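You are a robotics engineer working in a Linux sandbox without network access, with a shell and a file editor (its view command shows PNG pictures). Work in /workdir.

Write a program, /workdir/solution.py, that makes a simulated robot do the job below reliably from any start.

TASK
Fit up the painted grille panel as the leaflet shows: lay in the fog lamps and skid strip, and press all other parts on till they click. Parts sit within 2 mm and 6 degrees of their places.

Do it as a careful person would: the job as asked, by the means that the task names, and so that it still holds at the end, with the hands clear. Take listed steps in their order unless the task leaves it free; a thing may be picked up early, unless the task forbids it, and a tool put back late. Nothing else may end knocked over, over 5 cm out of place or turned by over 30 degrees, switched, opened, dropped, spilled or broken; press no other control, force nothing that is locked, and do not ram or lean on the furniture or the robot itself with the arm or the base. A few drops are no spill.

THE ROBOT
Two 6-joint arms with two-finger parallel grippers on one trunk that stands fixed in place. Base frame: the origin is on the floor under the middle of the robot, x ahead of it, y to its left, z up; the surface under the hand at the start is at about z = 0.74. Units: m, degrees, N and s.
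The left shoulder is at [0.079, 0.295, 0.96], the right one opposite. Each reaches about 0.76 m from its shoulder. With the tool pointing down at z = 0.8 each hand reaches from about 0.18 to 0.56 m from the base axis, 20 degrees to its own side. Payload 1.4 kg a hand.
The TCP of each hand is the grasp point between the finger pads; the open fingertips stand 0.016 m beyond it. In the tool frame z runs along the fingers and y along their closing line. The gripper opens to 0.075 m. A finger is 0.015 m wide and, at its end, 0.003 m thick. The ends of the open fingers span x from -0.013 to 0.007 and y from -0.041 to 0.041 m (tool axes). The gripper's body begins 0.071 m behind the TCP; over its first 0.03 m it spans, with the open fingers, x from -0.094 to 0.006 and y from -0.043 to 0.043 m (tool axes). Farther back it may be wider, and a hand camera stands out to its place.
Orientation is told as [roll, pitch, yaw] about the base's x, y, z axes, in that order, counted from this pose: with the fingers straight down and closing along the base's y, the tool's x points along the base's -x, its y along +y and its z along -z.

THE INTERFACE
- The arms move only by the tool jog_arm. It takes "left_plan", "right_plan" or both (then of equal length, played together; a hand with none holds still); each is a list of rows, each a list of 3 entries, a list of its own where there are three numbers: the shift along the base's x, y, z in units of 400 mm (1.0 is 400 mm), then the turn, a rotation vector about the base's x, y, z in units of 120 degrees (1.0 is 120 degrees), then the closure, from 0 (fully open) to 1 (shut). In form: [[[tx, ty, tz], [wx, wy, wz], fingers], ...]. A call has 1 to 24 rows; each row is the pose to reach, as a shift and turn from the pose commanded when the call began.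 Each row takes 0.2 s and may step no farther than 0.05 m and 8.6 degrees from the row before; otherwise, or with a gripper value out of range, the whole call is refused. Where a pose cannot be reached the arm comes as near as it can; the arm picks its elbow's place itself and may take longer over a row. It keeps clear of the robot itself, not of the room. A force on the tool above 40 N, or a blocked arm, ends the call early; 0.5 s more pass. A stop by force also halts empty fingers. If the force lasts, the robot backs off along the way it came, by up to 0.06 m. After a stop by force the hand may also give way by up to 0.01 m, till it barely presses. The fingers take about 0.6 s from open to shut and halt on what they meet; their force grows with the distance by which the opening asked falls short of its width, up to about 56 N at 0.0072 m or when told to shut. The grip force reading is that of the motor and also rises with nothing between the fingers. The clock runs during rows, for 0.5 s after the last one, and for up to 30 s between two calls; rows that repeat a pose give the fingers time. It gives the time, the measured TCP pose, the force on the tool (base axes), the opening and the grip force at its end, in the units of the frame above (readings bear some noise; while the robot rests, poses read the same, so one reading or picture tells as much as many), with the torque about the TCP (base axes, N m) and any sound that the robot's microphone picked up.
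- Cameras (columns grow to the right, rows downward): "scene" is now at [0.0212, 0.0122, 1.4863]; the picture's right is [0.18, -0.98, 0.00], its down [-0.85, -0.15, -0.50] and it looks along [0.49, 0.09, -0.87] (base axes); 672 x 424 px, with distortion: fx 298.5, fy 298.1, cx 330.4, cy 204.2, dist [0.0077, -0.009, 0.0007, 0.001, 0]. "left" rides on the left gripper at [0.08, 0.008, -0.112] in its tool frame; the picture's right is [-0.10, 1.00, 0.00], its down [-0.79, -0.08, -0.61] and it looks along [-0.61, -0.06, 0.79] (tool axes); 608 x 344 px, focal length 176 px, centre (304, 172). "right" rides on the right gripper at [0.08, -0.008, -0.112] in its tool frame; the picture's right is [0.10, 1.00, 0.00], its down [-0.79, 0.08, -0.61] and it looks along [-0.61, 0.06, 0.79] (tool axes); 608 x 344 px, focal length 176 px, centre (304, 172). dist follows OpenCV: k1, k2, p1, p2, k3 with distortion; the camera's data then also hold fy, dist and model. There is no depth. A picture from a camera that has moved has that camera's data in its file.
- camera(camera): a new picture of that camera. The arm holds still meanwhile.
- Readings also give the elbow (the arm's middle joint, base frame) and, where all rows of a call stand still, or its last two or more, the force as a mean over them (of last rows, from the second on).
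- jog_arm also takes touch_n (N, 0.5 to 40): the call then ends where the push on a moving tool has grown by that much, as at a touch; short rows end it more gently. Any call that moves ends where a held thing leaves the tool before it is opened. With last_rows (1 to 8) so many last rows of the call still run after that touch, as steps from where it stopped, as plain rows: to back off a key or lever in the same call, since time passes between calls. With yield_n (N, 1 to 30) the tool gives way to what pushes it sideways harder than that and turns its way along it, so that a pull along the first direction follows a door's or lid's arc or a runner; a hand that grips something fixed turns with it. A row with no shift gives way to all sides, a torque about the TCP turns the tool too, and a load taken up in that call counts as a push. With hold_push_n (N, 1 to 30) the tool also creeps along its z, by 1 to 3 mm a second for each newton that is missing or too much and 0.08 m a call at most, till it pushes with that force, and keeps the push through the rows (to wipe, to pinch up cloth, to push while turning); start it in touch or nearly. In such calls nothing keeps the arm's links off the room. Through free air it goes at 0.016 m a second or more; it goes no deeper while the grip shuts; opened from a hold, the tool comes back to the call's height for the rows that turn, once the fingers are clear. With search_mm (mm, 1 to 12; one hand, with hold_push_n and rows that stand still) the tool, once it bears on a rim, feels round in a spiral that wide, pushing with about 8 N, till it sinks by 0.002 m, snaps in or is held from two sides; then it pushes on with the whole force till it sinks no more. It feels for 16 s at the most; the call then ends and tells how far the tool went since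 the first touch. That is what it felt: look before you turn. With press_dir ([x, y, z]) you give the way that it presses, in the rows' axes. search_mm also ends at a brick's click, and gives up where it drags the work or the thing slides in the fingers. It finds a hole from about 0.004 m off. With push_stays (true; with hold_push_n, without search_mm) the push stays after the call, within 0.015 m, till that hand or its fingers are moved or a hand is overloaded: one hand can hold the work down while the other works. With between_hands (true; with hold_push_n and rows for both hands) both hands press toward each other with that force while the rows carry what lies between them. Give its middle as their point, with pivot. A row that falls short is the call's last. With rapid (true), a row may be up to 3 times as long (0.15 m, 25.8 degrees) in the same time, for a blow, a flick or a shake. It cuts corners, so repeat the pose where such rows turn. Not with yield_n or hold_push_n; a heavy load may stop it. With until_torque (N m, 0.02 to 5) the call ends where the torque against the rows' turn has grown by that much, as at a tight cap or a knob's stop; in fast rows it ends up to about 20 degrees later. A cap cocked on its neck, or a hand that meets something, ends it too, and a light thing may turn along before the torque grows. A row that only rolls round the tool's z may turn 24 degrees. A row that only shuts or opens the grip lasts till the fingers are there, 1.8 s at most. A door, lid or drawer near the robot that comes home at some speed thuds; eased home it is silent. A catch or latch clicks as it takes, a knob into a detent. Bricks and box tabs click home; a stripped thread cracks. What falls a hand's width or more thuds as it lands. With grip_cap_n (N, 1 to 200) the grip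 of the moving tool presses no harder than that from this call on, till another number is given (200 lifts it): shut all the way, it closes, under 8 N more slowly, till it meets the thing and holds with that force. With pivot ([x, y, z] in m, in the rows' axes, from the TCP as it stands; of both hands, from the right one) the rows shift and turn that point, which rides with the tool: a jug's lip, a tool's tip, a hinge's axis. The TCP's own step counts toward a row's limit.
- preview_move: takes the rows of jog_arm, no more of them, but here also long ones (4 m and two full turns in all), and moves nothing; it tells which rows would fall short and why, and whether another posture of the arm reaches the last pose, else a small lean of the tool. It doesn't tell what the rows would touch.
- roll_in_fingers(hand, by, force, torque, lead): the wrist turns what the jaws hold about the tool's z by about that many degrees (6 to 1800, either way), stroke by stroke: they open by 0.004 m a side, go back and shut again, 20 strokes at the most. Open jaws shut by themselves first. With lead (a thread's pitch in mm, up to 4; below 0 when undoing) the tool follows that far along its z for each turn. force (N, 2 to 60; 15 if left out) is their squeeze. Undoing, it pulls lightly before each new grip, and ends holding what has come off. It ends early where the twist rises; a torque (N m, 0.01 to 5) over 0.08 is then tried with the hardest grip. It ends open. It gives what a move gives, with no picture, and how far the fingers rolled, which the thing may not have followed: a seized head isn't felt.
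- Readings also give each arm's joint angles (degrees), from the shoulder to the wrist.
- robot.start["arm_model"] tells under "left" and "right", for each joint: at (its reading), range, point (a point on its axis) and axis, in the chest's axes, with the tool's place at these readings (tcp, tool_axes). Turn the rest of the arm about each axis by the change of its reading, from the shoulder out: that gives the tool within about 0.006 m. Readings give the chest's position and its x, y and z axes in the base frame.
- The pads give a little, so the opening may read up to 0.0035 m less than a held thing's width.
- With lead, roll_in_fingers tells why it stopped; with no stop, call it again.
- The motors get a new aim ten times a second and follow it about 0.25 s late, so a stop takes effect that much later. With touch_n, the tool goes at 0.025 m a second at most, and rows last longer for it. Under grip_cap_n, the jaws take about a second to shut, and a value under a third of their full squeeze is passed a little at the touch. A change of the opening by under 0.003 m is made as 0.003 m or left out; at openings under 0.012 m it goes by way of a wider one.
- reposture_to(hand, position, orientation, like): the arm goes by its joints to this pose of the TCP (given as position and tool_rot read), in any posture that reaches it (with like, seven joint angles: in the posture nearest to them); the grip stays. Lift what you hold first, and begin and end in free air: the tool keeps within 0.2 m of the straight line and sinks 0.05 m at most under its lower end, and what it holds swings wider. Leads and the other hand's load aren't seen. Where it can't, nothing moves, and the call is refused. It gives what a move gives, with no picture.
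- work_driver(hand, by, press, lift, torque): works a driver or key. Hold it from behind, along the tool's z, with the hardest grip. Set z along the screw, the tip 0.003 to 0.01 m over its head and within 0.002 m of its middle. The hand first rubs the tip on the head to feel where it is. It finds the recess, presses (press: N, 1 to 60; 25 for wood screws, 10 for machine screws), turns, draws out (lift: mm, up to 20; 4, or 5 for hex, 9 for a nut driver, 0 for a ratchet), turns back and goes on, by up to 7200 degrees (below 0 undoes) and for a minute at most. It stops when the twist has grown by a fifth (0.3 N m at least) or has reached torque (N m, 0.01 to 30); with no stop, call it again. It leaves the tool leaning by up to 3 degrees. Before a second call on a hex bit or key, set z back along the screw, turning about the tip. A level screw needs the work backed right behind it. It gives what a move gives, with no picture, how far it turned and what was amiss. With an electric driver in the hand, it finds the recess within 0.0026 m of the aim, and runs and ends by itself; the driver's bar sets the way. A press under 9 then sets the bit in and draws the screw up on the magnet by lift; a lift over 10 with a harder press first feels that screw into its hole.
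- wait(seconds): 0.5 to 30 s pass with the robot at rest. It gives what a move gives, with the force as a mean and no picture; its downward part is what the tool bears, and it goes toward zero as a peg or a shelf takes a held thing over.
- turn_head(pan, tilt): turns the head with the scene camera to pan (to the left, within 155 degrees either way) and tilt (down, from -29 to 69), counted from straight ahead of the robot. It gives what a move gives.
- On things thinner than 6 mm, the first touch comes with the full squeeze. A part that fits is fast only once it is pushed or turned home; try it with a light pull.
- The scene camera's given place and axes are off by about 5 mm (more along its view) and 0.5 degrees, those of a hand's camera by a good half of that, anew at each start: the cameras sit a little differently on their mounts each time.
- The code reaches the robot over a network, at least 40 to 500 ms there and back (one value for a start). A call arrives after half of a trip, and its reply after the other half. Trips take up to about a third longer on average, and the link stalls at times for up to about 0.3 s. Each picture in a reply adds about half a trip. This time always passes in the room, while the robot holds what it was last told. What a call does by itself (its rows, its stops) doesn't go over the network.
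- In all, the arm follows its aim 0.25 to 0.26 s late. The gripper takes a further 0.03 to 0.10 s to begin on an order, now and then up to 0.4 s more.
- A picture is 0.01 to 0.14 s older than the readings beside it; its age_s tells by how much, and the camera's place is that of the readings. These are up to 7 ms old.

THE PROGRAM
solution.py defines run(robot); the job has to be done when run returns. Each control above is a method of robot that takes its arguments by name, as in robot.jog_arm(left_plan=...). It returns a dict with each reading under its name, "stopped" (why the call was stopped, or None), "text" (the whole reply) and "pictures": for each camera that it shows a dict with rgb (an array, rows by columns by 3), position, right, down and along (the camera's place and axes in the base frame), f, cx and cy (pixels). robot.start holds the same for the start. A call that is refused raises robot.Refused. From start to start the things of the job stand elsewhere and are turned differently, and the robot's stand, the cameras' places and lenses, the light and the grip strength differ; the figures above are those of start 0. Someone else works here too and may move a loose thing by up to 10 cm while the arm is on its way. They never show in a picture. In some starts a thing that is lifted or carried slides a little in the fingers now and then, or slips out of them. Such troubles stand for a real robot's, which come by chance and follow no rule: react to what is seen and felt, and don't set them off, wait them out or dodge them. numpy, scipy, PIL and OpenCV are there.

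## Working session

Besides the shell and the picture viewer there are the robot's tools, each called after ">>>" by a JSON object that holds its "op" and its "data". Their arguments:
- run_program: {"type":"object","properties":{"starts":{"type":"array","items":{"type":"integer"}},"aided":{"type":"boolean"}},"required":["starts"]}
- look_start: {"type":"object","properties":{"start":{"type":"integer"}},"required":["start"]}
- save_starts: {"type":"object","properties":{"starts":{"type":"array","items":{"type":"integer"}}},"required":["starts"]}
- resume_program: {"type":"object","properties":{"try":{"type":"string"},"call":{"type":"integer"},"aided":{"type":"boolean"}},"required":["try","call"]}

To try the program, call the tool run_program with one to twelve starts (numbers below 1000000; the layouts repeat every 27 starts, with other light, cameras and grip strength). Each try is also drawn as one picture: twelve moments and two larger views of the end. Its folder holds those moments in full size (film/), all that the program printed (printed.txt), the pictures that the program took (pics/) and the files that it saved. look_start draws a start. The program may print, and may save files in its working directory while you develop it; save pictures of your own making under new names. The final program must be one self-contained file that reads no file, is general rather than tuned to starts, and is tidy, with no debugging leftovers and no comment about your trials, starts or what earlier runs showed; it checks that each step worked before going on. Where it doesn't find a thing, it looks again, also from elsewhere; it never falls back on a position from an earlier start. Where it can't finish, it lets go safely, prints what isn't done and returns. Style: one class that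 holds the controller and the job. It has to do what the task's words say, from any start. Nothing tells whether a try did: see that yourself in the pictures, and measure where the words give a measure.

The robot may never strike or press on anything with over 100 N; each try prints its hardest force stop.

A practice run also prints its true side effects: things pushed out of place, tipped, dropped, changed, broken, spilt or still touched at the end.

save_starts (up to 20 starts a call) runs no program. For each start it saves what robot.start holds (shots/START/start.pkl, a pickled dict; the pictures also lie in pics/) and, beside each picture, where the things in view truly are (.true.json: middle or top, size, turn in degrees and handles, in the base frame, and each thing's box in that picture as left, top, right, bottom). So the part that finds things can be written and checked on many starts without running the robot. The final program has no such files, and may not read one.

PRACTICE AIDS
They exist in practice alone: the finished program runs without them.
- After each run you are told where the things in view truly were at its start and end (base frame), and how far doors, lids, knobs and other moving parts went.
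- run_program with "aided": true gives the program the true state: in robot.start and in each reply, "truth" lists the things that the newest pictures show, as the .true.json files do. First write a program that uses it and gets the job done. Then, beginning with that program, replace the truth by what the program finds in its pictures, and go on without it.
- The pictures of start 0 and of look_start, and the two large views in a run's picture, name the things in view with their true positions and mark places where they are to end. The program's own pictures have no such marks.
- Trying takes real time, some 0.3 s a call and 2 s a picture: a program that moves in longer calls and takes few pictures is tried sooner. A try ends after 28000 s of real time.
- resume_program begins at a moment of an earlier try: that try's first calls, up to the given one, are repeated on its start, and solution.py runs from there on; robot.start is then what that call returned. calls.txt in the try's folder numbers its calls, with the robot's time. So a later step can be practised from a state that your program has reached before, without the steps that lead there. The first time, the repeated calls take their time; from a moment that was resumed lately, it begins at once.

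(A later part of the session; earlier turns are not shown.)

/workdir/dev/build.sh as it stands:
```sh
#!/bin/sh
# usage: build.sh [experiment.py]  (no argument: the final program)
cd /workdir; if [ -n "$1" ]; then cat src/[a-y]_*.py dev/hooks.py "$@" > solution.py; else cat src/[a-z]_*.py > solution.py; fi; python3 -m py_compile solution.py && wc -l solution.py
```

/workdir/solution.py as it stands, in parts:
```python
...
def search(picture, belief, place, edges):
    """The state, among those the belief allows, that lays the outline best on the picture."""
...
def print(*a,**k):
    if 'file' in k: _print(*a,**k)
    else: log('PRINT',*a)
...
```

View /workdir/v/a.png

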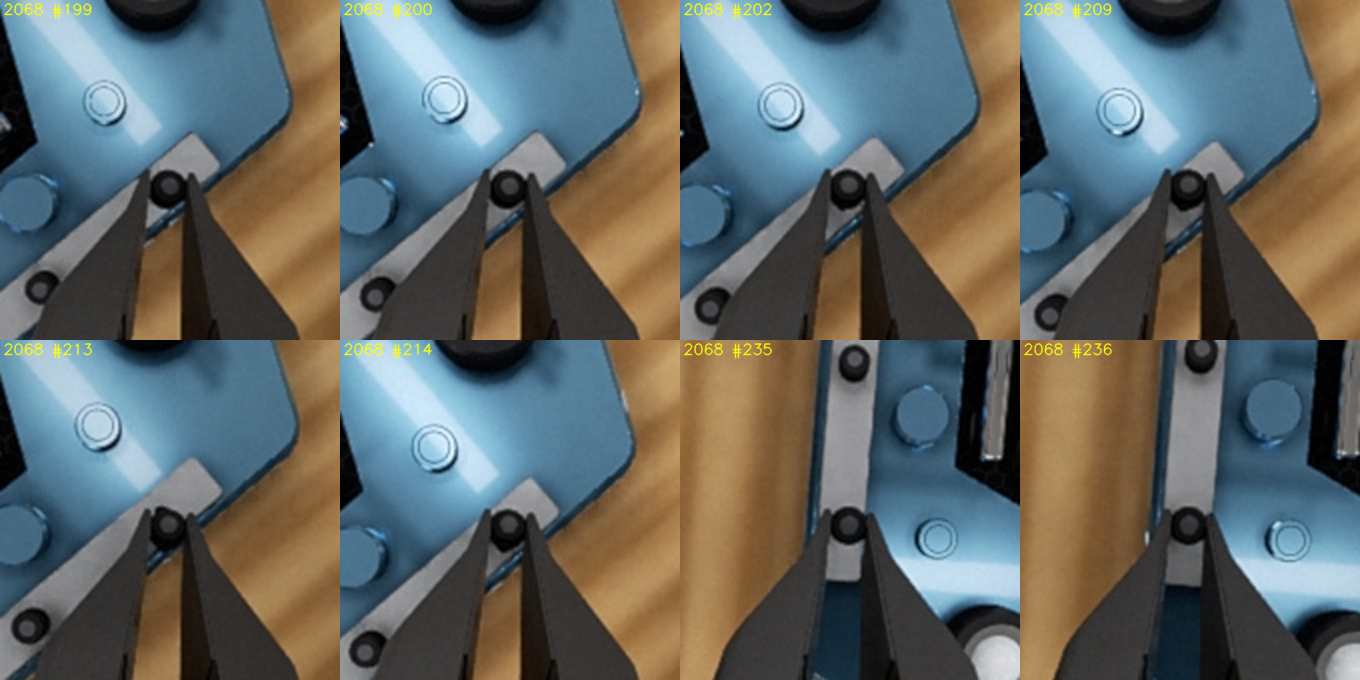

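```bash
cd /workdir && cat src/a_core.py src/b_shapes.py
```

```text
"""Fits up the grille panel: finds each part, takes it, sets it in its place and presses it home."""
import re
from copy import deepcopy
from types import SimpleNamespace

import cv2
import numpy as np
from scipy.optimize import linear_sum_assignment
from scipy.spatial import ConvexHull
from scipy.spatial.transform import Rotation

MM = 0.001
DEG = np.pi / 180
TABLE_Z = 0.74
PANEL_Z = 0.774


# Poses are 4 x 4 matrices; most helpers also take stacks of them.

def shift(x=0.0, y=0.0, z=0.0):
    offset = np.stack(np.broadcast_arrays(x, y, z), -1)
    pose = np.tile(np.eye(4), offset.shape[:-1] + (1, 1))
    pose[..., :3, 3] = offset
    return pose


def turn(axis, angle):
    i, j = {"x": (1, 2), "y": (2, 0), "z": (0, 1)}[axis]
    pose = np.tile(np.eye(4), np.shape(angle) + (1, 1))
    pose[..., i, i] = pose[..., j, j] = np.cos(angle)
    pose[..., j, i] = np.sin(angle)
    pose[..., i, j] = -np.sin(angle)
    return pose


def to_pose(vector):
    """Pose from a shift and a rotation vector."""
    vector = np.asarray(vector, float)
    pose = shift(vector[..., 0], vector[..., 1], vector[..., 2])
    pose[..., :3, :3] = Rotation.from_rotvec(vector[..., 3:]).as_matrix()
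    return pose


def to_vector(pose):
    return np.concatenate([pose[..., :3, 3], Rotation.from_matrix(pose[..., :3, :3]).as_rotvec()], -1)


def inverse(pose):
    return np.linalg.inv(pose)


def apply(pose, points):
    points = np.asarray(points, float)
    if points.ndim == 1:
        return pose[..., :3, :3] @ points + pose[..., :3, 3]
    return points @ np.swapaxes(pose[..., :3, :3], -1, -2) + pose[..., None, :3, 3]


def norm(vectors):
    return np.linalg.norm(vectors, axis=-1)


def difference(pose, origin):
    """The shift and the rotation vector that lead from one pose to another."""
    return np.concatenate([(pose - origin)[..., :3, 3], to_vector(pose @ inverse(origin))[..., 3:]], -1)


# The arm. Joints: azimuth, shoulder, elbow, wrist pitch, wrist swing, roll.

SHOULDER = {"left": shift(0.06, 0.3, 0.96), "right": shift(0.06, -0.3, 0.96)}
FINGERS_DOWN = turn("y", np.pi)
WRIST_TO_TOOL = shift(-0.044, 0, -0.1663) @ FINGERS_DOWN
SHOULDER_OFFSET, UPPER_ARM, FOREARM, FOREARM_BEND, WRIST_LINK = 0.02, 0.264, 0.25224, 13.76 * DEG, 0.074
JOINT_LOW = np.array([-140, -60, 27, -86, -80, -117]) * DEG
JOINT_HIGH = np.array([140, 115, 165, 86, 80, 117]) * DEG
FRICTION = np.array([0.17, 0.33, 0.26, 0.15, 0.19, 0.16]) * DEG
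STIFFNESS = np.array([80, 80, 80, 10, 10, 10])


def forward(joints):
    """Tool pose in the shoulder's frame."""
    azimuth, shoulder, elbow, pitch, swing, roll = np.moveaxis(joints, -1, 0)
    return (turn("z", azimuth) @ shift(x=SHOULDER_OFFSET) @ turn("y", shoulder) @ shift(z=UPPER_ARM)
            @ turn("y", elbow - FOREARM_BEND) @ shift(z=FOREARM) @ turn("y", pitch + FOREARM_BEND - np.pi)
            @ shift(z=-WRIST_LINK) @ turn("x", swing) @ turn("z", roll) @ WRIST_TO_TOOL)


def backward(pose):
    """Joint angles for a tool pose in the shoulder's frame; the elbow is straight if it is too far."""
    wrist = pose @ inverse(WRIST_TO_TOOL)
    azimuth = np.arctan2(wrist[..., 1, 3], wrist[..., 0, 3])
    wrist = turn("z", -azimuth) @ wrist
    lean = np.arctan2(wrist[..., 0, 2], wrist[..., 2, 2])
    swing = -np.arcsin(np.clip(wrist[..., 1, 2], -1, 1))
    roll = np.arctan2(wrist[..., 1, 0], wrist[..., 1, 1])
    out = wrist[..., 0, 3] + WRIST_LINK * np.sin(lean) - SHOULDER_OFFSET
    up = wrist[..., 2, 3] + WRIST_LINK * np.cos(lean)
    bend = np.arccos(np.clip((out**2 + up**2 - UPPER_ARM**2 - FOREARM**2) / (2 * UPPER_ARM * FOREARM), -1, 1))
    shoulder = np.arctan2(out, up) - np.arctan2(FOREARM * np.sin(bend), UPPER_ARM + FOREARM * np.cos(bend))
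    elbow = bend + FOREARM_BEND
    return np.stack([azimuth, shoulder, elbow, lean + np.pi - shoulder - elbow, swing, roll], -1)


def limited(joints):
    """Joint angles brought within their limits. An elbow that is too straight bends without lowering the hand."""
    bending = np.maximum(JOINT_LOW[2] - joints[..., 2:3], 0)
    return np.clip(joints + bending * [0, -0.49, 1, -0.51, 0, 0], JOINT_LOW, JOINT_HIGH)


def yielding(joints, point=(0, 0, 0.015)):
    """How far each joint gives for a newton that pushes a point of the tool along x, along y and up."""
    places = apply(forward(joints[..., None, :] + 1e-5 * np.eye(7, 6)), point).swapaxes(-1, -2)
    return (places[..., :6] - places[..., 6:]) / 1e-5 / STIFFNESS


# What is estimated for each arm: how it differs from its readings, and the pose of the part it deals with.

OFFSETS, BASE, MOUNT, GIVE, LOCAL, PART = (slice(6 * k, 6 * k + 6) for k in range(6))
LOCAL_SIGMA = np.array([0.09, 0.07, 0.09, 0.17, 0.15, 0.2]) * DEG
GIVE_MEAN = np.array([0.13, 0.045, 0.045, 0.4, 0.17, 0.09]) * DEG
STATE_SIGMA = np.concatenate([np.array([1, 2, 2, 3.5, 1.5, 3.5]) * DEG, [16 * MM, 9 * MM, 9 * MM], [0.7 * DEG] * 3,
                              [2 * MM, 2.5 * MM, 3.5 * MM], [0.35 * DEG] * 3, 0.6 * GIVE_MEAN, LOCAL_SIGMA, [MM] * 6])


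def true_joints(arm, states, joints):
    """Joint angles for their readings, with offsets, sag under gravity and play in the gears."""
    _, shoulder, elbow, pitch, _, _ = np.moveaxis(joints, -1, 0)
    upper, fore = UPPER_ARM * np.sin(shoulder), FOREARM * np.sin(shoulder + elbow - FOREARM_BEND)
    hand = apply(forward(joints * [0, 1, 1, 1, 1, 1]), [-0.025, 0, -0.09])
    at_wrist = 6.2 * WRIST_LINK * np.sin(shoulder + elbow + pitch) + 6.9 * (hand[..., 0] - SHOULDER_OFFSET - upper - fore)
    at_elbow = at_wrist + 20.3 * fore
    loads = np.stack(np.broadcast_arrays(arm.play, at_elbow + 32.6 * upper, at_elbow, at_wrist,
                                         -np.tanh(hand[..., 1] / 0.007), 0), -1)
    actual = joints + states[..., OFFSETS] + states[..., LOCAL] + states[..., GIVE] * loads
    actual[..., 3] += states[..., GIVE][..., 5] * np.tanh(at_wrist / 0.1)
    return actual


def true_tool(arm, states, joints):
    return SHOULDER[arm.name] @ to_pose(states[..., BASE]) @ forward(true_joints(arm, states, joints))


def joints_for(arm, poses):
    """The joint readings at which the tool truly has these poses in the room."""
    joints = wanted = backward(inverse(SHOULDER[arm.name] @ to_pose(arm.belief.mean[BASE])) @ poses)
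    for _ in range(2):
        joints = joints + wanted - true_joints(arm, arm.belief.mean, joints)
    return joints


def new_belief(sigma):
    return SimpleNamespace(mean=np.zeros(len(sigma)), cov=np.diag(np.square(sigma)))


def loosen(belief, block, sigma, keep=0.0):
    """Keeps only a share of what is known about a block of the state and adds new doubt."""
    belief.mean[block] *= keep
    belief.cov[block] *= keep
    belief.cov[:, block] *= keep
    belief.cov[block, block] += np.diag(np.square(sigma))


def root_of(belief):
    return np.linalg.cholesky(belief.cov + 1e-14 * np.eye(len(belief.mean)))


def adjust(belief, misfit, sigma, start=None, outlier=np.inf, shared=0.0):
    """The belief after learning that misfit(state) is zero, within sigma and an error shared by all entries."""
    root, size = root_of(belief), len(belief.mean)
    place = np.append(np.zeros(size) if start is None else np.linalg.solve(root, start - belief.mean), 0)
    for _ in range(3):
        state = belief.mean + root @ place[:size]
        values = misfit(np.vstack([state, state + 1e-3 * root.T]))
        slopes = np.vstack([(values[1:] - values[0]) / 1e-3, np.full(values.shape[1], shared)])
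        errors = values[0] + shared * place[size]
        weighted = slopes / np.square(sigma) / (1 + (errors / outlier) ** 2) ** 2
        information = weighted @ slopes.T + np.eye(size + 1)
        place -= np.linalg.solve(information, weighted @ errors + place)
    return SimpleNamespace(mean=belief.mean + root @ place[:size], surprise=norm(place),
                           cov=root @ inverse(information)[:size, :size] @ root.T)


def nudged(pose, about, vector):
    """A pose after a small shift and a turn about a point."""
    return shift(*about) @ to_pose(vector) @ shift(*-about) @ pose


# Shapes are unions of convex solids of one colour each, given in millimetres.

WOOD, BLACK, BLUE, GREY, WHITE, CHROME = range(6)
PALETTE = np.array([[200, 150, 80], [25, 25, 28], [75, 145, 190], [145, 145, 148], [225, 225, 225], [140, 140, 140.0]])


def prism(outline, low, high):
    return np.array([(x, y, z) for x, y in outline for z in (low, high)], float)


def oblong(length, width, x=0.0, y=0.0, corner=0.0):
    angles = (np.arange(4)[:, None] + np.linspace(0, 1, 4 if corner else 1)) * np.pi / 2
    centres = np.array([[1, 1], [-1, 1], [-1, -1], [1, -1]]) * [length / 2 - corner, width / 2 - corner] + [x, y]
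    return (centres[:, None] + corner * np.stack([np.cos(angles), np.sin(angles)], -1)).reshape(-1, 2)


def circle(diameter, x=0.0, y=0.0):
    angles = np.arange(24) * 15 * DEG
    return 0.5035 * diameter * np.stack([np.cos(angles), np.sin(angles)], -1) + [x, y]


def opening(outline, level=0.0):
    """A hole, as the dark patch that it makes in a face."""
    return prism(outline, level, level + 0.05), BLACK


def make_shape(traced, plain=()):
    """Face planes of all solids, and sample points along the edges of those that are traced in pictures."""
    planes, samples, corners = [], [], []
    for index, (points, colour) in enumerate([*traced, *plain]):
        hull = ConvexHull(np.asarray(points) * MM)
        planes.append(np.unique(hull.equations.round(7), axis=0))
        corners.append(hull.points[hull.vertices])
        for face, side in np.argwhere(hull.neighbors > np.arange(len(hull.neighbors))[:, None]):
            normals = hull.equations[[face, hull.neighbors[face, side]], :3]
            first, last = hull.points[np.delete(hull.simplices[face], side)]
            if index < len(traced) and normals[0] @ normals[1] < 0.9999 and norm(last - first) > 0.3 * MM:
                count = int(np.ceil(norm(last - first) / (3 * MM)))
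                step = (last - first) / count
                samples += [[*(first + (k + 0.5) * step), *step, *normals.ravel(), colour] for k in range(count)]
    samples, points = np.reshape(samples, (-1, 13)), np.vstack(corners)
    centre = (points.min(0) + points.max(0)) / 2
    return SimpleNamespace(planes=np.vstack(planes), starts=np.cumsum([0] + [len(p) for p in planes[:-1]]),
                           colours=np.array([colour for _, colour in [*traced, *plain]]), solids=corners,
                           corners=points, centre=centre, radius=norm(points - centre).max(),
                           points=samples[:, :3], steps=samples[:, 3:6], faces=samples[:, 6:12].reshape(-1, 2, 3),
                           paint=samples[:, 12].astype(int))


def make_finger(sections, side):
    """Each section: z, back x, front x, inner y and outer y, counted from the gripping face."""
    rings = [[(back, side * inner, z), (front, side * inner, z), (front, side * outer, z), (back, side * (inner + 1), z)]
             for z, back, front, inner, outer in sections]
    pieces = [(a + b, BLACK) for a, b in zip(rings, rings[1:])]
    return make_shape(pieces[:-1], pieces[-1:])


FINGER_SECTIONS = [(16.9, -5, 5.9, 0.15, 2.7), (5, -15.9, 6.3, 0.15, 4.5), (-10.8, -29.9, 6.5, 1, 7.2),
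                   (-46.3, -58.9, 6.3, 2.6, 22.3), (-66, -72, 6.3, 3, 30)]
FINGERS = {side: make_finger(FINGER_SECTIONS, side) for side in (1, -1)}
PALM = make_shape([], [(prism(oblong(104, 104, -42), -170, -62), BLACK)])

PANEL_OUTLINE = [(-206, -105), (206, -105), (240, -20), (240, 97), (232, 105), (-232, 105), (-240, 97), (-240, -20)]
PANEL_HOLES = [[(-83.9, -21.85), (83.9, -21.85), (137.3, 93.3), (-137.3, 93.3)], oblong(300.8, 24.8, 0, -82),
               circle(48.4, -186, 6), circle(48.4, 186, 6), oblong(62.2, 10, -188, 72), oblong(62.2, 10, 188, 72),
               circle(17.3, -124, -30), circle(17.3, 124, -30), oblong(36.3, 16.4, -60, -44),
               oblong(20.2, 16.4, 0, -44), circle(22.4, 60, -44)]
RIM_LEVEL = -0.7  # the rounded rims show a little below the panel's top
PANEL = make_shape([opening(hole, RIM_LEVEL) for hole in PANEL_HOLES],
                   [(prism(PANEL_OUTLINE, -34, RIM_LEVEL), BLUE)] + [(prism(oblong(length, width, x, 110), -34, top), GREY)
                    for x in (-175, 175) for length, width, top in ((50, 20, -22), (32, 20, 3), (10, 10, 9))])


def round_solid(*levels):
    """A turned body from (diameter, height) pairs."""
    return np.array([(x, y, z) for diameter, z in levels for x, y in circle(diameter)])


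def make_ring():
    points = round_solid((57, 0), (57, 17.5), (43, 17.5), (43, 14), (48.5, 0)).reshape(5, -1, 3)
    return make_shape([(points[:, [k - 1, k]].reshape(-1, 3), BLACK) for k in range(points.shape[1])])


def make_slat(length):
    return make_shape([(np.vstack([prism(oblong(length, 11), 12, 12.5), prism(oblong(length - 3, 8), 13, 14)]), CHROME)],
                      [(prism(oblong(length - 0.1, 10.9), 0, 12), WOOD)])


def make_plug(stub, sunk, head, height):
    """A painted cap on a stub. Its wall mirrors what is round it."""
    return make_shape([(prism(circle(stub), 0, sunk), BLACK), (round_solid((head - 1, height - 1.8), (head - 4, height)), BLUE)],
                      [(prism(circle(head - 1.1), sunk, height - 1.8), WOOD)])


def make_kind(name, shape, seats, width, sunk, stub, length=0, clicks=True, spots=(0,), tilts=(0,), falls=(), lean=0):
    """A kind of part. Its origin is the middle of its underside, and x runs along it.

    seats: the places of its origin on the panel; width: across the jaws; sunk: how much of it the fingers must
    leave free; stub: how far it goes in; length: none for round parts; spots: where along x it may be pressed;
    tilts: the ways it lies on the table, turned about x; falls: the same once it has been knocked over;
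    lean: how far it may lean about x as it goes in.
    """
    return SimpleNamespace(name=name, shape=shape, seats=[shift(*np.multiply(seat, MM)) for seat in seats],
                           width=width * MM, sunk=sunk * MM, stub=stub * MM, length=length * MM,
                           clicks=clicks, spots=np.multiply(spots, MM), height=shape.corners[:, 2].max(),
                           tilts=np.multiply(tilts, DEG), falls=np.multiply(falls, DEG),
                           leans=turn("x", np.arange(-lean, lean + 1, 4) * DEG),
                           turns=turn("z", np.arange(0, 360, 180 if length else 15) * DEG))


RIVET_PLACES = (-120, -40, 40, 120)
SLATS = [make_kind(name + " chrome slat", make_slat(162 + 26 * k), [(0, 28 * k - 6, -2)], 12, 4, 7, 162 + 26 * k,
                   spots=range(-60, 61, 15), lean=28)
         for k, name in enumerate(["shortest", "short", "long", "longest"])]
FOG_LAMP = make_kind("fog lamp", make_shape(
    [(prism(circle(48), 0, 27), BLACK)], [(prism(circle(42), 27, 27.5), CHROME), (round_solid((31, 28), (24, 36)), WHITE)]),
    [(-186, 6, -16), (186, 6, -16)], 48, 16, 16, clicks=False)
LAMP_RING = make_kind("lamp ring", make_ring(), [(-186, 6, 0), (186, 6, 0)], 57, 3, 12)
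RUNNING_LAMP = make_kind("running lamp", make_shape(
    [(prism(oblong(61, 9), 0, 8), BLACK), (prism(oblong(72, 16, corner=4), 7.5, 16), BLACK),
     (prism(oblong(68, 12, corner=3), 16, 19), WHITE)]), [(-188, 72, -8), (188, 72, -8)], 16, 8, 8, 72, falls=(78,))
SENSOR = make_kind("parking sensor", make_plug(16.4, 12, 21.6, 21), [(-124, -30, -12), (124, -30, -12)], 22, 12, 12,
                   falls=(77,))
TOWING_COVER = make_kind("towing eye cover", make_plug(21.4, 8, 30.6, 17), [(60, -44, -8)], 31, 8, 8)
FRONT_CAMERA = make_kind("front camera", make_shape(
    [(prism(oblong(19.6, 15.4), 0, 11), BLACK), (prism(oblong(26, 22, corner=2), 11, 21.2), GREY)],
    [(round_solid((13, 21), (13, 24), (4, 27)), CHROME)]),
    [(0, -44, -11)], 22, 11, 11, 26, tilts=(90, 73.5), falls=(0, 158))
RADAR_COVER = make_kind("radar cover", make_shape(
    [(prism(oblong(35.4, 15.4), 0, 8), BLACK), (prism(oblong(45.6, 23.4, corner=3), 8.3, 15), BLACK),
     (np.vstack([prism(oblong(44, 22, corner=3), 15, 15.3), prism(oblong(40, 18), 15, 17)]), CHROME)]),
    [(-60, -44, -8)], 24, 8, 8, 46)
SKID_STRIP = make_kind("skid strip", make_shape(
    [(prism(oblong(300, 24), 0, 12), GREY)] + [opening(circle(7.5, x), 12) for x in RIVET_PLACES]),
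    [(0, -82, -3)], 24, 3, 3, 300, clicks=False)
RIVET = make_kind("push rivet", make_shape(
    [(round_solid((4.6, 0), (6.3, 1), (6.3, 20)), BLACK), (round_solid((15.7, 19.3), (15.7, 25.3), (12.5, 27), (7, 28)), BLACK)]),
    [(x, -82, -10.5) for x in RIVET_PLACES], 16, 19, 19.5, tilts=(75,), falls=(180,))
LEAFLET = [*SLATS[::-1], FOG_LAMP, LAMP_RING, RUNNING_LAMP, SENSOR, TOWING_COVER, FRONT_CAMERA, RADAR_COVER,
           SKID_STRIP, RIVET]
BLOCK = make_kind("block", make_shape([opening(circle(7.5, x, y), 22) for x in (-22, 22) for y in (-22, 22)],
                                      [(prism(oblong(90, 90), 0, 22), WOOD)]), [], 90, 0, 0, 90)
```

```bash
cd /workdir && dev/build.sh && cat > /tmp/lint.py <<'E'
import ast,re,collections
src=open('/workdir/solution.py').read(); t=ast.parse(src)
words=collections.Counter(re.findall(r'\w+',src))
names=[]
for n in t.body:
    if isinstance(n,(ast.FunctionDef,ast.ClassDef)): names.append(n.name)
    if isinstance(n,ast.ClassDef): names+=[m.name for m in n.body if isinstance(m,ast.FunctionDef)]
    if isinstance(n,ast.Assign): names+=[x.id for tt in n.targets for x in ast.walk(tt) if isinstance(x,ast.Name)]
    if isinstance(n,(ast.Import,ast.ImportFrom)): names+=[a.asname or a.name for a in n.names]
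print('unused',[n for n in names if words[n]<2])
for f in ast.walk(t):
    if isinstance(f,ast.FunctionDef):
        st={x.id for x in ast.walk(f) if isinstance(x,ast.Name) and isinstance(x.ctx,ast.Store)}|{a.arg for a in f.args.args}
        ld={x.id for x in ast.walk(f) if isinstance(x,ast.Name) and isinstance(x.ctx,ast.Load)}
        if st-ld-{'_','self'}: print(f.name,st-ld-{'_','self'})
L=[len(l) for l in src.split('\n')]; print('classes',sum(isinstance(n,ast.ClassDef) for n in ast.walk(t)),'>120:',sum(l>120 for l in L),'>130:',sum(l>130 for l in L),'max',max(L))
print([l.strip()[:100] for l in src.split('\n') if re.search(r'\b(truth|trial|open\(|start \d|debug|print\()',l)])
E
python3 /tmp/lint.py; awk 'length>130 {print FILENAME":"FNR": "$0}' src/*.py
```

```text
1757 solution.py
unused ['__init__']
classes 1 >120: 48 >130: 9 max 153
['trials = np.vstack([np.zeros(6), random.normal(size=(1500, 6)) * random.uniform(0.5, 1.6, (1500, 1))', 'best, scatter = trials[:1], 1.0', 'pixels = project(picture, apply(place(belief.mean + trials @ basis), points))', 'score = 60 * np.tanh(step / 50) @ weight / weight.sum() - 0.5 * (trials**2).sum(1)', 'best = trials[np.argsort(-score)[:20]]', 'trials = np.vstack([best, np.repeat(best, 25, 0) + jitter])', 'print(f"Trouble: {trouble}.")', 'print("Not done:", ", ".join(names[len(self.fitted) - self.click_due():]))', 'print("Not done: the hands couldn\'t be taken clear.")']
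src/d_plan.py:74:     return SimpleNamespace(fine=heights, coarse=coarse, table=table, failures=failures, random=np.random.default_rng(len(failures)))
src/d_plan.py:220:     level = np.maximum(np.minimum(highest - 3 * MM, (foot + top) / 2), TABLE_Z + 0.5 * MM - tips + (widths / 2 + 3 * MM) * np.sin(slant))
src/e_finding.py:78:     scores = sum(cv2.matchTemplate(evidence[colour][window], np.float32(template == colour), cv2.TM_CCORR) for colour in set(colours))
src/e_finding.py:90:                 lambda states: inverse(picture.pose) @ nudged(match.pose, middle(match), states), [(match.kind.shape, shift())], [])
src/e_finding.py:106:             yaws = range(0, 360, 20) if tilt else range(-15, 16, 3) if kind.length > 0.1 else range(0, 180, 15) if kind.length else [0]
src/e_finding.py:139:         likely = len(cells) > SMALLEST_PATCH and solid[tuple(cells.T)].any() and reach_to(MAP_POINTS[tuple(cells.T)]).min() < LONGEST_REACH
src/f_job.py:310:             likely = (grown(self.table, 0.07) & (self.room.coarse < TABLE_Z + MM))[::8, ::8] & (reach_to(spots) < LONGEST_REACH) & (spots[..., 0] > 0.16)
src/f_job.py:322:             options += [(plan_carry(self.arms, self.room, part, seat, stopover=False), seat) for seat in self.open_seats(part.kind)]
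src/f_job.py:468:         self.attend(arm, nudged(inverse(plan.grip), PAD, slip * [1, 0, 1, 0, 1, 0] + squaring * (plan.seat is None)), PAD, GRIP_SIGMA)
```

```bash
cd /workdir && cat src/e_finding.py; awk 'length>120 && length<=130 {print FILENAME":"FNR":"$0}' src/[bcdf]*.py | sed 's/^src.//'; grep -n "trials" src/*.py | cut -c1-60
```

```text
# Finding things. A picture is laid out on the map, and shapes are matched against what differs from the table.

SMALLEST_PATCH = 80 * MM**2 / MAP_CELL**2
UNSEEN_EVIDENCE = np.float32(-0.05)


def patches_of(mask):
    """The cells of each connected patch that is large enough to matter."""
    _, labels, sizes, _ = cv2.connectedComponentsWithStats(np.uint8(mask))
    return [np.argwhere(labels == label) for label in range(1, len(sizes)) if sizes[label, 4] > SMALLEST_PATCH]


def mask_of(cells):
    mask = np.zeros(MAP_SIZE, bool)
    mask[tuple(cells.T)] = True
    return mask


def hull_of(patches):
    hull = np.zeros(MAP_SIZE, np.uint8)
    cv2.fillConvexPoly(hull, cv2.convexHull(np.int32(np.vstack(patches)[:, ::-1])), 1)
    return hull > 0


def lay_out(picture, bodies):
    """How much each cell of the map speaks for each colour (1) or for bare table (-1), where the table is in sight.

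    bodies: what is known to hide the table, the panel first.
    """
    points = apply(inverse(picture.pose), MAP_POINTS)
    pixels = project(picture, points)
    flat = (np.indices(picture.rgb.shape[1::-1]).T[::2, ::2] - picture.middle) / picture.focal
    rays = unit(np.dstack([flat, np.ones(flat.shape[:2])]))
    hidden = np.isfinite(cast(moved(inverse(picture.pose), bodies), rays.reshape(-1, 3))[0]).reshape(rays.shape[:2])
    steep = norm(points) < 1.8 * (picture.pose[2, 3] - TABLE_Z)
    seen = steep & in_frame(picture, pixels) & ~grown(sample(np.float32(hidden), pixels / 2) > 0.3, 3 * MM)
    view = sample(picture.rgb, pixels)
    light = view.mean(-1)
    warmth = (view[..., 0] - view[..., 2]) / (view[..., 0] + view[..., 2] + 20)
    wood = ~grown(~seen | (warmth < 0.2) | (light < 60), 7 * MM)
    stretches, panel = patches_of(wood), np.column_stack(map_cells(apply(bodies[0][1], PANEL.corners)))
    table = hull_of([panel] + [cells for cells in stretches if len(cells) > 0.06 * max(map(len, stretches))])
    scanned, seen = seen, seen & table
    if wood.any():
        light, warmth = light / np.median(light[wood]), warmth / np.median(warmth[wood])
    present = np.clip(np.maximum((0.55 - warmth) / 0.2, (0.62 - 0.25 * warmth - light) / 0.12), -1, 1)
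    blue, dark, pale = np.clip([-4 * warmth - 0.4, (0.7 - light) / 0.3, (light - 0.7) / 0.3], 0, 1)
    fits = [np.full(MAP_SIZE, 0.3), 1.5 * dark - 0.5 - 0.5 * blue, 1.3 * np.maximum(blue, 0.7 * pale) - 0.3,
            1 - 0.8 * dark - blue, 2 * pale - 1 - blue, 0.9 - blue]
    evidence = np.float32([np.where(present > 0, present * fit, present) for fit in fits])
    evidence[BLACK] = np.maximum(evidence[BLACK], np.clip((0.56 - light) / 0.2, -1, 0.4) - blue)
    evidence[CHROME] = np.maximum(evidence[CHROME], cv2.dilate(evidence[CHROME], np.ones((3, 3))) - 0.6)
    return SimpleNamespace(evidence=np.where(seen, evidence, UNSEEN_EVIDENCE), seen=seen, scanned=scanned, table=table,
                           present=~grown(~grown(seen & (present > 0), 2 * MM), 2 * MM), light=light,
                           picture=picture, eye=picture.pose[:3, 3])


def score_of(match):
    return match.score


def match_shape(view, evidence, cells, kind, tilt, yaw):
    """The best place among some cells for a part that lies in this way, with how well it explains them."""
    pose = lying(kind, *MAP_POINTS[tuple((cells.min(0) + cells.max(0)) // 2)][:2], yaw, tilt)
    solids, fallen = [apply(pose, solid) - view.eye for solid in kind.shape.solids], tilt in kind.falls
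    colours = np.where(fallen & (kind.shape.colours == WOOD), BLUE, kind.shape.colours)
    shadows = [(view.eye[:2] + s[:, :2] * (TABLE_Z - view.eye[2]) / s[:, 2:] - MAP_CORNER) / MAP_CELL for s in solids]
    corner = np.floor(np.vstack(shadows).min(0)).astype(int)
    template = np.full(np.int32(np.vstack(shadows).max(0) - corner + 2), 255, np.uint8)
    for index in np.argsort([-norm(solid.mean(0)) for solid in solids]):
        corners = shadows[index] - corner - 0.5 * unit(shadows[index] - shadows[index].mean(0))
        cv2.fillConvexPoly(template, cv2.convexHull(np.int32(16 * corners[:, ::-1])), int(colours[index]), shift=4)
    extent = np.ptp(cells, axis=0)
    play = np.minimum(np.maximum(extent, template.shape - extent) // 2, 80) + 8
    window = np.ix_(*(np.arange(corner[k] - play[k], corner[k] + play[k] + template.shape[k]) % MAP_SIZE[k] for k in (0, 1)))
    scores = sum(cv2.matchTemplate(evidence[colour][window], np.float32(template == colour), cv2.TM_CCORR) for colour in set(colours))
    offset = np.unravel_index(scores.argmax(), scores.shape) - play
    covered = (np.argwhere(template < 255) + corner + offset) % MAP_SIZE
    seen = view.seen[tuple(covered.T)]
    return SimpleNamespace(kind=kind, tilt=tilt, yaw=yaw, fallen=fallen, pose=shift(*offset * MAP_CELL) @ pose, covered=covered,
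                           score=scores.max() * (0.9 * seen.mean() if fallen else 1),
                           quality=scores.max() / ((seen & (template[template < 255] != WOOD)).sum() + 10))


def outline_shown(picture, match):
    """How well a picture bears out the outline of a match."""
    fit = trace(picture, new_belief([2 * MM, 2 * MM, MM, 0, 0, 6 * DEG]),
                lambda states: inverse(picture.pose) @ nudged(match.pose, middle(match), states), [(match.kind.shape, shift())], [])
    return fit.share * fit.length


def match_patch(view, cells, kinds):
    """For each kind of part, its best match with a patch of cells or some of it; the best of these comes first."""
    evidence = np.where(view.seen & ~grown(mask_of(cells), 4 * MM), np.float32(-1), view.evidence)
    evidence[WOOD] = np.maximum(evidence[WOOD], 0)
    angles = np.arange(0, 180, 0.5) * DEG
    across = np.column_stack([-np.sin(angles), np.cos(angles)]) @ cells.T
    direction = angles[np.argmax([np.square(np.convolve(np.bincount(np.int32(4 * (row - row.min()))), np.ones(12))).sum()
                                  for row in across])]
    matches = []
    for kind in [kind for kind in kinds if kind.width * max(kind.width, kind.length) < 6 * len(cells) * MAP_CELL**2]:
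        ways = []
        for tilt in [*kind.tilts, *kind.falls]:
            yaws = range(0, 360, 20) if tilt else range(-15, 16, 3) if kind.length > 0.1 else range(0, 180, 15) if kind.length else [0]
            rough = max((match_shape(view, evidence, cells, kind, tilt, direction + yaw * DEG) for yaw in yaws), key=score_of)
            yaws = rough.yaw + np.arange(-4, 5) * 0.8 * MM / kind.shape.radius
            ways.append(max((match_shape(view, evidence, cells, kind, tilt, yaw) for yaw in yaws), key=score_of))
        usual = [way for way in ways if way.quality > 0.5 and not way.fallen] or ways[:1]
        usual = max(usual, key=lambda way: len(usual) > 1 and outline_shown(view.picture, way))
        matches.append(max([usual, *ways[len(kind.tilts):]], key=score_of))
    return sorted(matches, key=score_of, reverse=True)


def set_aside_bulky(view):
    """The cells that bulky things take up. They count as unseen from here on; what only borders on them doesn't."""
    bulky = np.zeros(MAP_SIZE, bool)
    for cells in patches_of(view.present):
        area, sides = len(cells) * MAP_CELL**2, np.multiply(cv2.minAreaRect(np.int32(cells))[1], MAP_CELL)
        if area > min(max(0.006, 0.6 * sides.prod(), 0.045 * sides.max()), 0.03):
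            core = ~grown(~mask_of(cells), 0.03)
            body = mask_of(cells) & grown(core, 0.043 if core.any() else np.inf)
            # A smaller patch may be just the label of a carton that has the colour of the table.
            bulky |= cv2.dilate(np.uint8(body), np.ones((15, 75) if area < 0.02 else (1, 1))) > 0
            view.seen &= ~body
    view.present &= ~bulky
    view.evidence[:, ~view.seen] = UNSEEN_EVIDENCE
    return bulky


def find_things(view, kinds):
    """The sightings on the table, each a list of what it may be."""
    sightings, solid = [], ~grown(view.evidence[WOOD] <= 0, 2.5 * MM)
    bridged = view.present | grown(view.present, 0.025) & ~view.seen
    patches = [cells[view.present[tuple(cells.T)]] for cells in patches_of(bridged)]
    while patches:
        cells = patches.pop()
        likely = len(cells) > SMALLEST_PATCH and solid[tuple(cells.T)].any() and reach_to(MAP_POINTS[tuple(cells.T)]).min() < LONGEST_REACH
        matches = match_patch(view, cells, kinds) if likely else []
        if matches and matches[0].quality > 0.3:
            best = matches[0]
            taken = grown(hull_of([best.covered]), 4 * MM)
            rest = mask_of(cells) & ~taken
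            if len(cells) - rest.sum() > 0.8 * SMALLEST_PATCH:
                round_it = grown(taken, 3 * MM) & ~taken
                whole = view.seen[taken | grown(mask_of(cells), 4 * MM) & grown(taken, 0.025)].mean() > 0.985
                merit = best.quality - view.evidence[:, round_it][1:].max(0).mean()
                for match in matches:
                    match.whole, match.eye, match.worth = whole, view.eye, merit - 0.35 + 3 * (match.score / best.score - 1)
                sightings.append(matches)
                patches += patches_of(rest)
    return sightings


def identify(sightings, kinds):
    """The parts that the sightings most likely are, given that each entry of kinds is there once."""
    worths = [[max([0] + [match.worth for match in matches if match.kind is kind]) for kind in kinds] for matches in sightings]
    pairs = zip(*linear_sum_assignment(np.reshape(worths, (len(sightings), len(kinds))), maximize=True))
    return [match for row, column in pairs for match in sightings[row]
            if match.kind is kinds[column] and match.worth == worths[row][column]]


def without(things, unwanted):
    return [thing for thing in things if not any(thing is other for other in unwanted)]


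def others_than(sightings, parts):
    return [matches for matches in sightings if len(without(matches, parts)) == len(matches)]


def of_kind(parts, kind):
    return [part for part in parts if part.kind is kind]


def bodies_of(parts):
    return [(part.kind.shape, part.pose) for part in parts]


def middle(part):
    return apply(part.pose, part.kind.shape.centre)


def nearest(parts, other):
    return min(parts, key=lambda part: norm(middle(part) - middle(other)))


def out_of_line(kind, pose, seat):
    """How far the worse end of a long part lies beside its seat."""
    error = to_vector(inverse(seat) @ pose)
    return abs(error[1]) + abs(error[5]) * kind.length / 2


def overlap(part, other):
    """Whether two sightings are of the same thing."""
    first, second = (apply(p.pose, p.kind.shape.centre + np.outer(np.linspace(-0.3, 0.3, 15), [p.kind.length, 0, 0]))
                     for p in (part, other))
    return norm(first[:, None, :2] - second[:, :2]).min() < 0.008 + 0.3 * (part.kind.width + other.kind.width)


def merge_sightings(known, found, view):
    """What is known after a new view. Of two sightings of a thing, the fuller or else the closer one counts."""
    def rank(match):
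        return match.whole, match.eye[2] < 1.3 if match.whole else match.score

    def gone(match):
        on_it, round_it = (map_cells(apply(match.pose, scale * match.kind.shape.points)) for scale in (1, 1.3))
        return view.seen[round_it].all() and view.present[on_it].mean() < 0.4 and not any(overlap(new[0], match) for new in found)

    better = [new for new in found if not any(overlap(new[0], old[0]) and rank(old[0]) > rank(new[0]) for old in known)]
    return better + [old for old in known if not gone(old[0]) and not any(overlap(new[0], old[0]) for new in better)]


def find_block(view):
    """The wooden block, which shows only by its four holes, as a list of bodies."""
    grain = cv2.blur(np.abs(view.light - cv2.blur(view.light, (21, 21))), (21, 21))
    spots = cv2.morphologyEx(view.light, cv2.MORPH_BLACKHAT, np.ones((9, 9))) - 4 * grain
    spots = cv2.dilate(spots * view.seen, np.ones((3, 3)))
    matches = []
    for yaw in np.arange(0, 90, 3) * DEG:
        holes = np.zeros((49, 49), np.uint8)
        holes[tuple(np.int32(24.5 + 32 * MM / MAP_CELL * turn("z", yaw + np.arange(45, 360, 90) * DEG)[:, :2, 0].T))] = 1
        _, score, _, (column, row) = cv2.minMaxLoc(cv2.erode(spots, holes))
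        matches.append((score, yaw, row, column))
    score, yaw, row, column = max(matches)
    top = MAP_POINTS[row, column] + (view.eye - MAP_POINTS[row, column]) * BLOCK.height / (view.eye[2] - TABLE_Z)
    return [(BLOCK.shape, lying(BLOCK, *top[:2], yaw, 0.0))] if score > 0.02 else []
b_shapes.py:54:    rings = [[(back, side * inner, z), (front, side * inner, z), (front, side * outer, z), (back, side * (inner + 1), z)]
b_shapes.py:72:                   [(prism(PANEL_OUTLINE, -34, RIM_LEVEL), BLUE)] + [(prism(oblong(length, width, x, 110), -34, top), GREY)
b_shapes.py:87:    return make_shape([(np.vstack([prism(oblong(length, 11), 12, 12.5), prism(oblong(length - 3, 8), 13, 14)]), CHROME)],
b_shapes.py:93:    return make_shape([(prism(circle(stub), 0, sunk), BLACK), (round_solid((head - 1, height - 1.8), (head - 4, height)), BLUE)],
b_shapes.py:118:    [(prism(circle(48), 0, 27), BLACK)], [(prism(circle(42), 27, 27.5), CHROME), (round_solid((31, 28), (24, 36)), WHITE)]),
b_shapes.py:139:    [(round_solid((4.6, 0), (6.3, 1), (6.3, 20)), BLACK), (round_solid((15.7, 19.3), (15.7, 25.3), (12.5, 27), (7, 28)), BLACK)]),
c_vision.py:90:    points, across, contrast, weight = edges.points[every], edges.across[every], edges.contrast[every], edges.weight[every]
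c_vision.py:106:        jitter = random.normal(size=(500, 6)) * np.minimum(0.4 * scatter * sizes[0] / (sizes[:6] + 1e-9), 0.5 * scatter**0.5)
d_plan.py:117:        gap = np.minimum(platform_gap(apply(tools[same], points)) + 3 * MM, platform_gap(apply(read[same], points))) / MM
d_plan.py:141:    tools = turn("z", uniform(-3, 3, count)) @ turn("y", uniform(-0.6, 0.3, count)) @ turn("x", uniform(-0.8, 0.8, count) ** 3)
d_plan.py:241:    costs[:, usable] = [pose_costs(arm, room, tools[usable], np.broadcast_to(widths, usable.shape)[usable]) for arm in arms]
d_plan.py:286:    poses = lying(kind, random.uniform(0.23, 0.62, 4000), random.normal(0, 0.28, 4000), random.uniform(0, 7, 4000), tilt)
d_plan.py:301:    seating, seated = grip_costs(arms, room, grips, widths, lift @ seat @ (kind.turns[:, None] @ leans).reshape(1, -1, 4, 4), 1)
d_plan.py:302:    seating += 250 * np.maximum(0.3 - (seated @ grips)[..., 2, :3] @ unit(SIGHT_LINE[0] - PAD), 0)  # the panel seen edge-on
d_plan.py:305:    if fallen or stopover or stopover is None and totals.min() > min(STOPOVER_COST + (seating + extra).min() + costs.min(), 80):
d_plan.py:311:        costs, poses = grip_costs(arms, room, grips, widths, places[:, None] @ kind.turns, 0.05 + (np.arange(len(grips)) >= flat))
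f_job.py:91:        self.jog(arm, shift(x=np.maximum(4 * MM - platform_gap(apply(commands, whole_hand(arm.gap))), 0)) @ commands, speed)
f_job.py:157:        inward = unit((SHOULDER[arm.name] - direct)[:, :2, 3]) * np.minimum(3 * np.sin(np.linspace(0, np.pi, count)), 1)[:, None]
f_job.py:193:        return moved(inverse(self.camera(arm, arm.belief.mean)), moved(self.tool(arm), self.hand_bodies(arm)) + bodies_of(parts))
f_job.py:264:        parts = self.loose + [matches[0] for matches in others_than(self.sightings, self.loose) if matches[0].worth > 0.3]
f_job.py:304:        return any(self.open_seats(other) and not of_kind(self.loose, other) for other in (SLATS if kind in SLATS else [kind]))
f_job.py:326:        unsure = [kind for kind in SLATS if self.open_seats(kind) and not any(part.whole for part in of_kind(self.loose, kind))]
f_job.py:348:            view = self.view_spots(spots, np.ones(len(spots)), [plan.arm] if plan.cost < 200 else self.arms, [plan.part])
f_job.py:398:        """Where a wall leaves a finger no room to come down, lowers the hand farther out and brings it up to the wall."""
f_job.py:402:        step = steps[np.argmax(clearance(self.room.fine, apply(low @ shift(y=steps), finger_points(arm.gap + 6 * MM))) > 0)]
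f_job.py:411:        fit = adjust(arm.belief, lambda states: apply(self.tool(arm, states), tip)[:, 2:] + TIP_GIVE - TABLE_Z, 0.4 * MM)
f_job.py:465:        squaring = np.append([0, 0, 0], 0.6 * upright[1] * np.cross([0, 1, 0], upright))  # slanting jaws tip what they grip
f_job.py:500:        """Sets the held part down at a pose, stirs it round under a light push and bears down. Returns how far off it is."""
f_job.py:513:        """Slides the held strip to and fro, and ends where it lies lower. Returns whether both ends of its recess stop it."""
f_job.py:609:            spots = apply(self.panel, [(side * x, y, TABLE_Z - PANEL_Z) for x in np.linspace(0, 0.24, 9) for y in (0.13, 0.15)])
src/c_vision.py:96:    trials = np.vstack([np.zeros(6), rand
src/c_vision.py:97:    best, scatter = trials[:1], 1.0
src/c_vision.py:101:        pixels = project(picture, apply(
src/c_vision.py:103:        score = 60 * np.tanh(step / 50) 
src/c_vision.py:104:        best = trials[np.argsort(-score)
src/c_vision.py:107:        trials = np.vstack([best, np.rep
```

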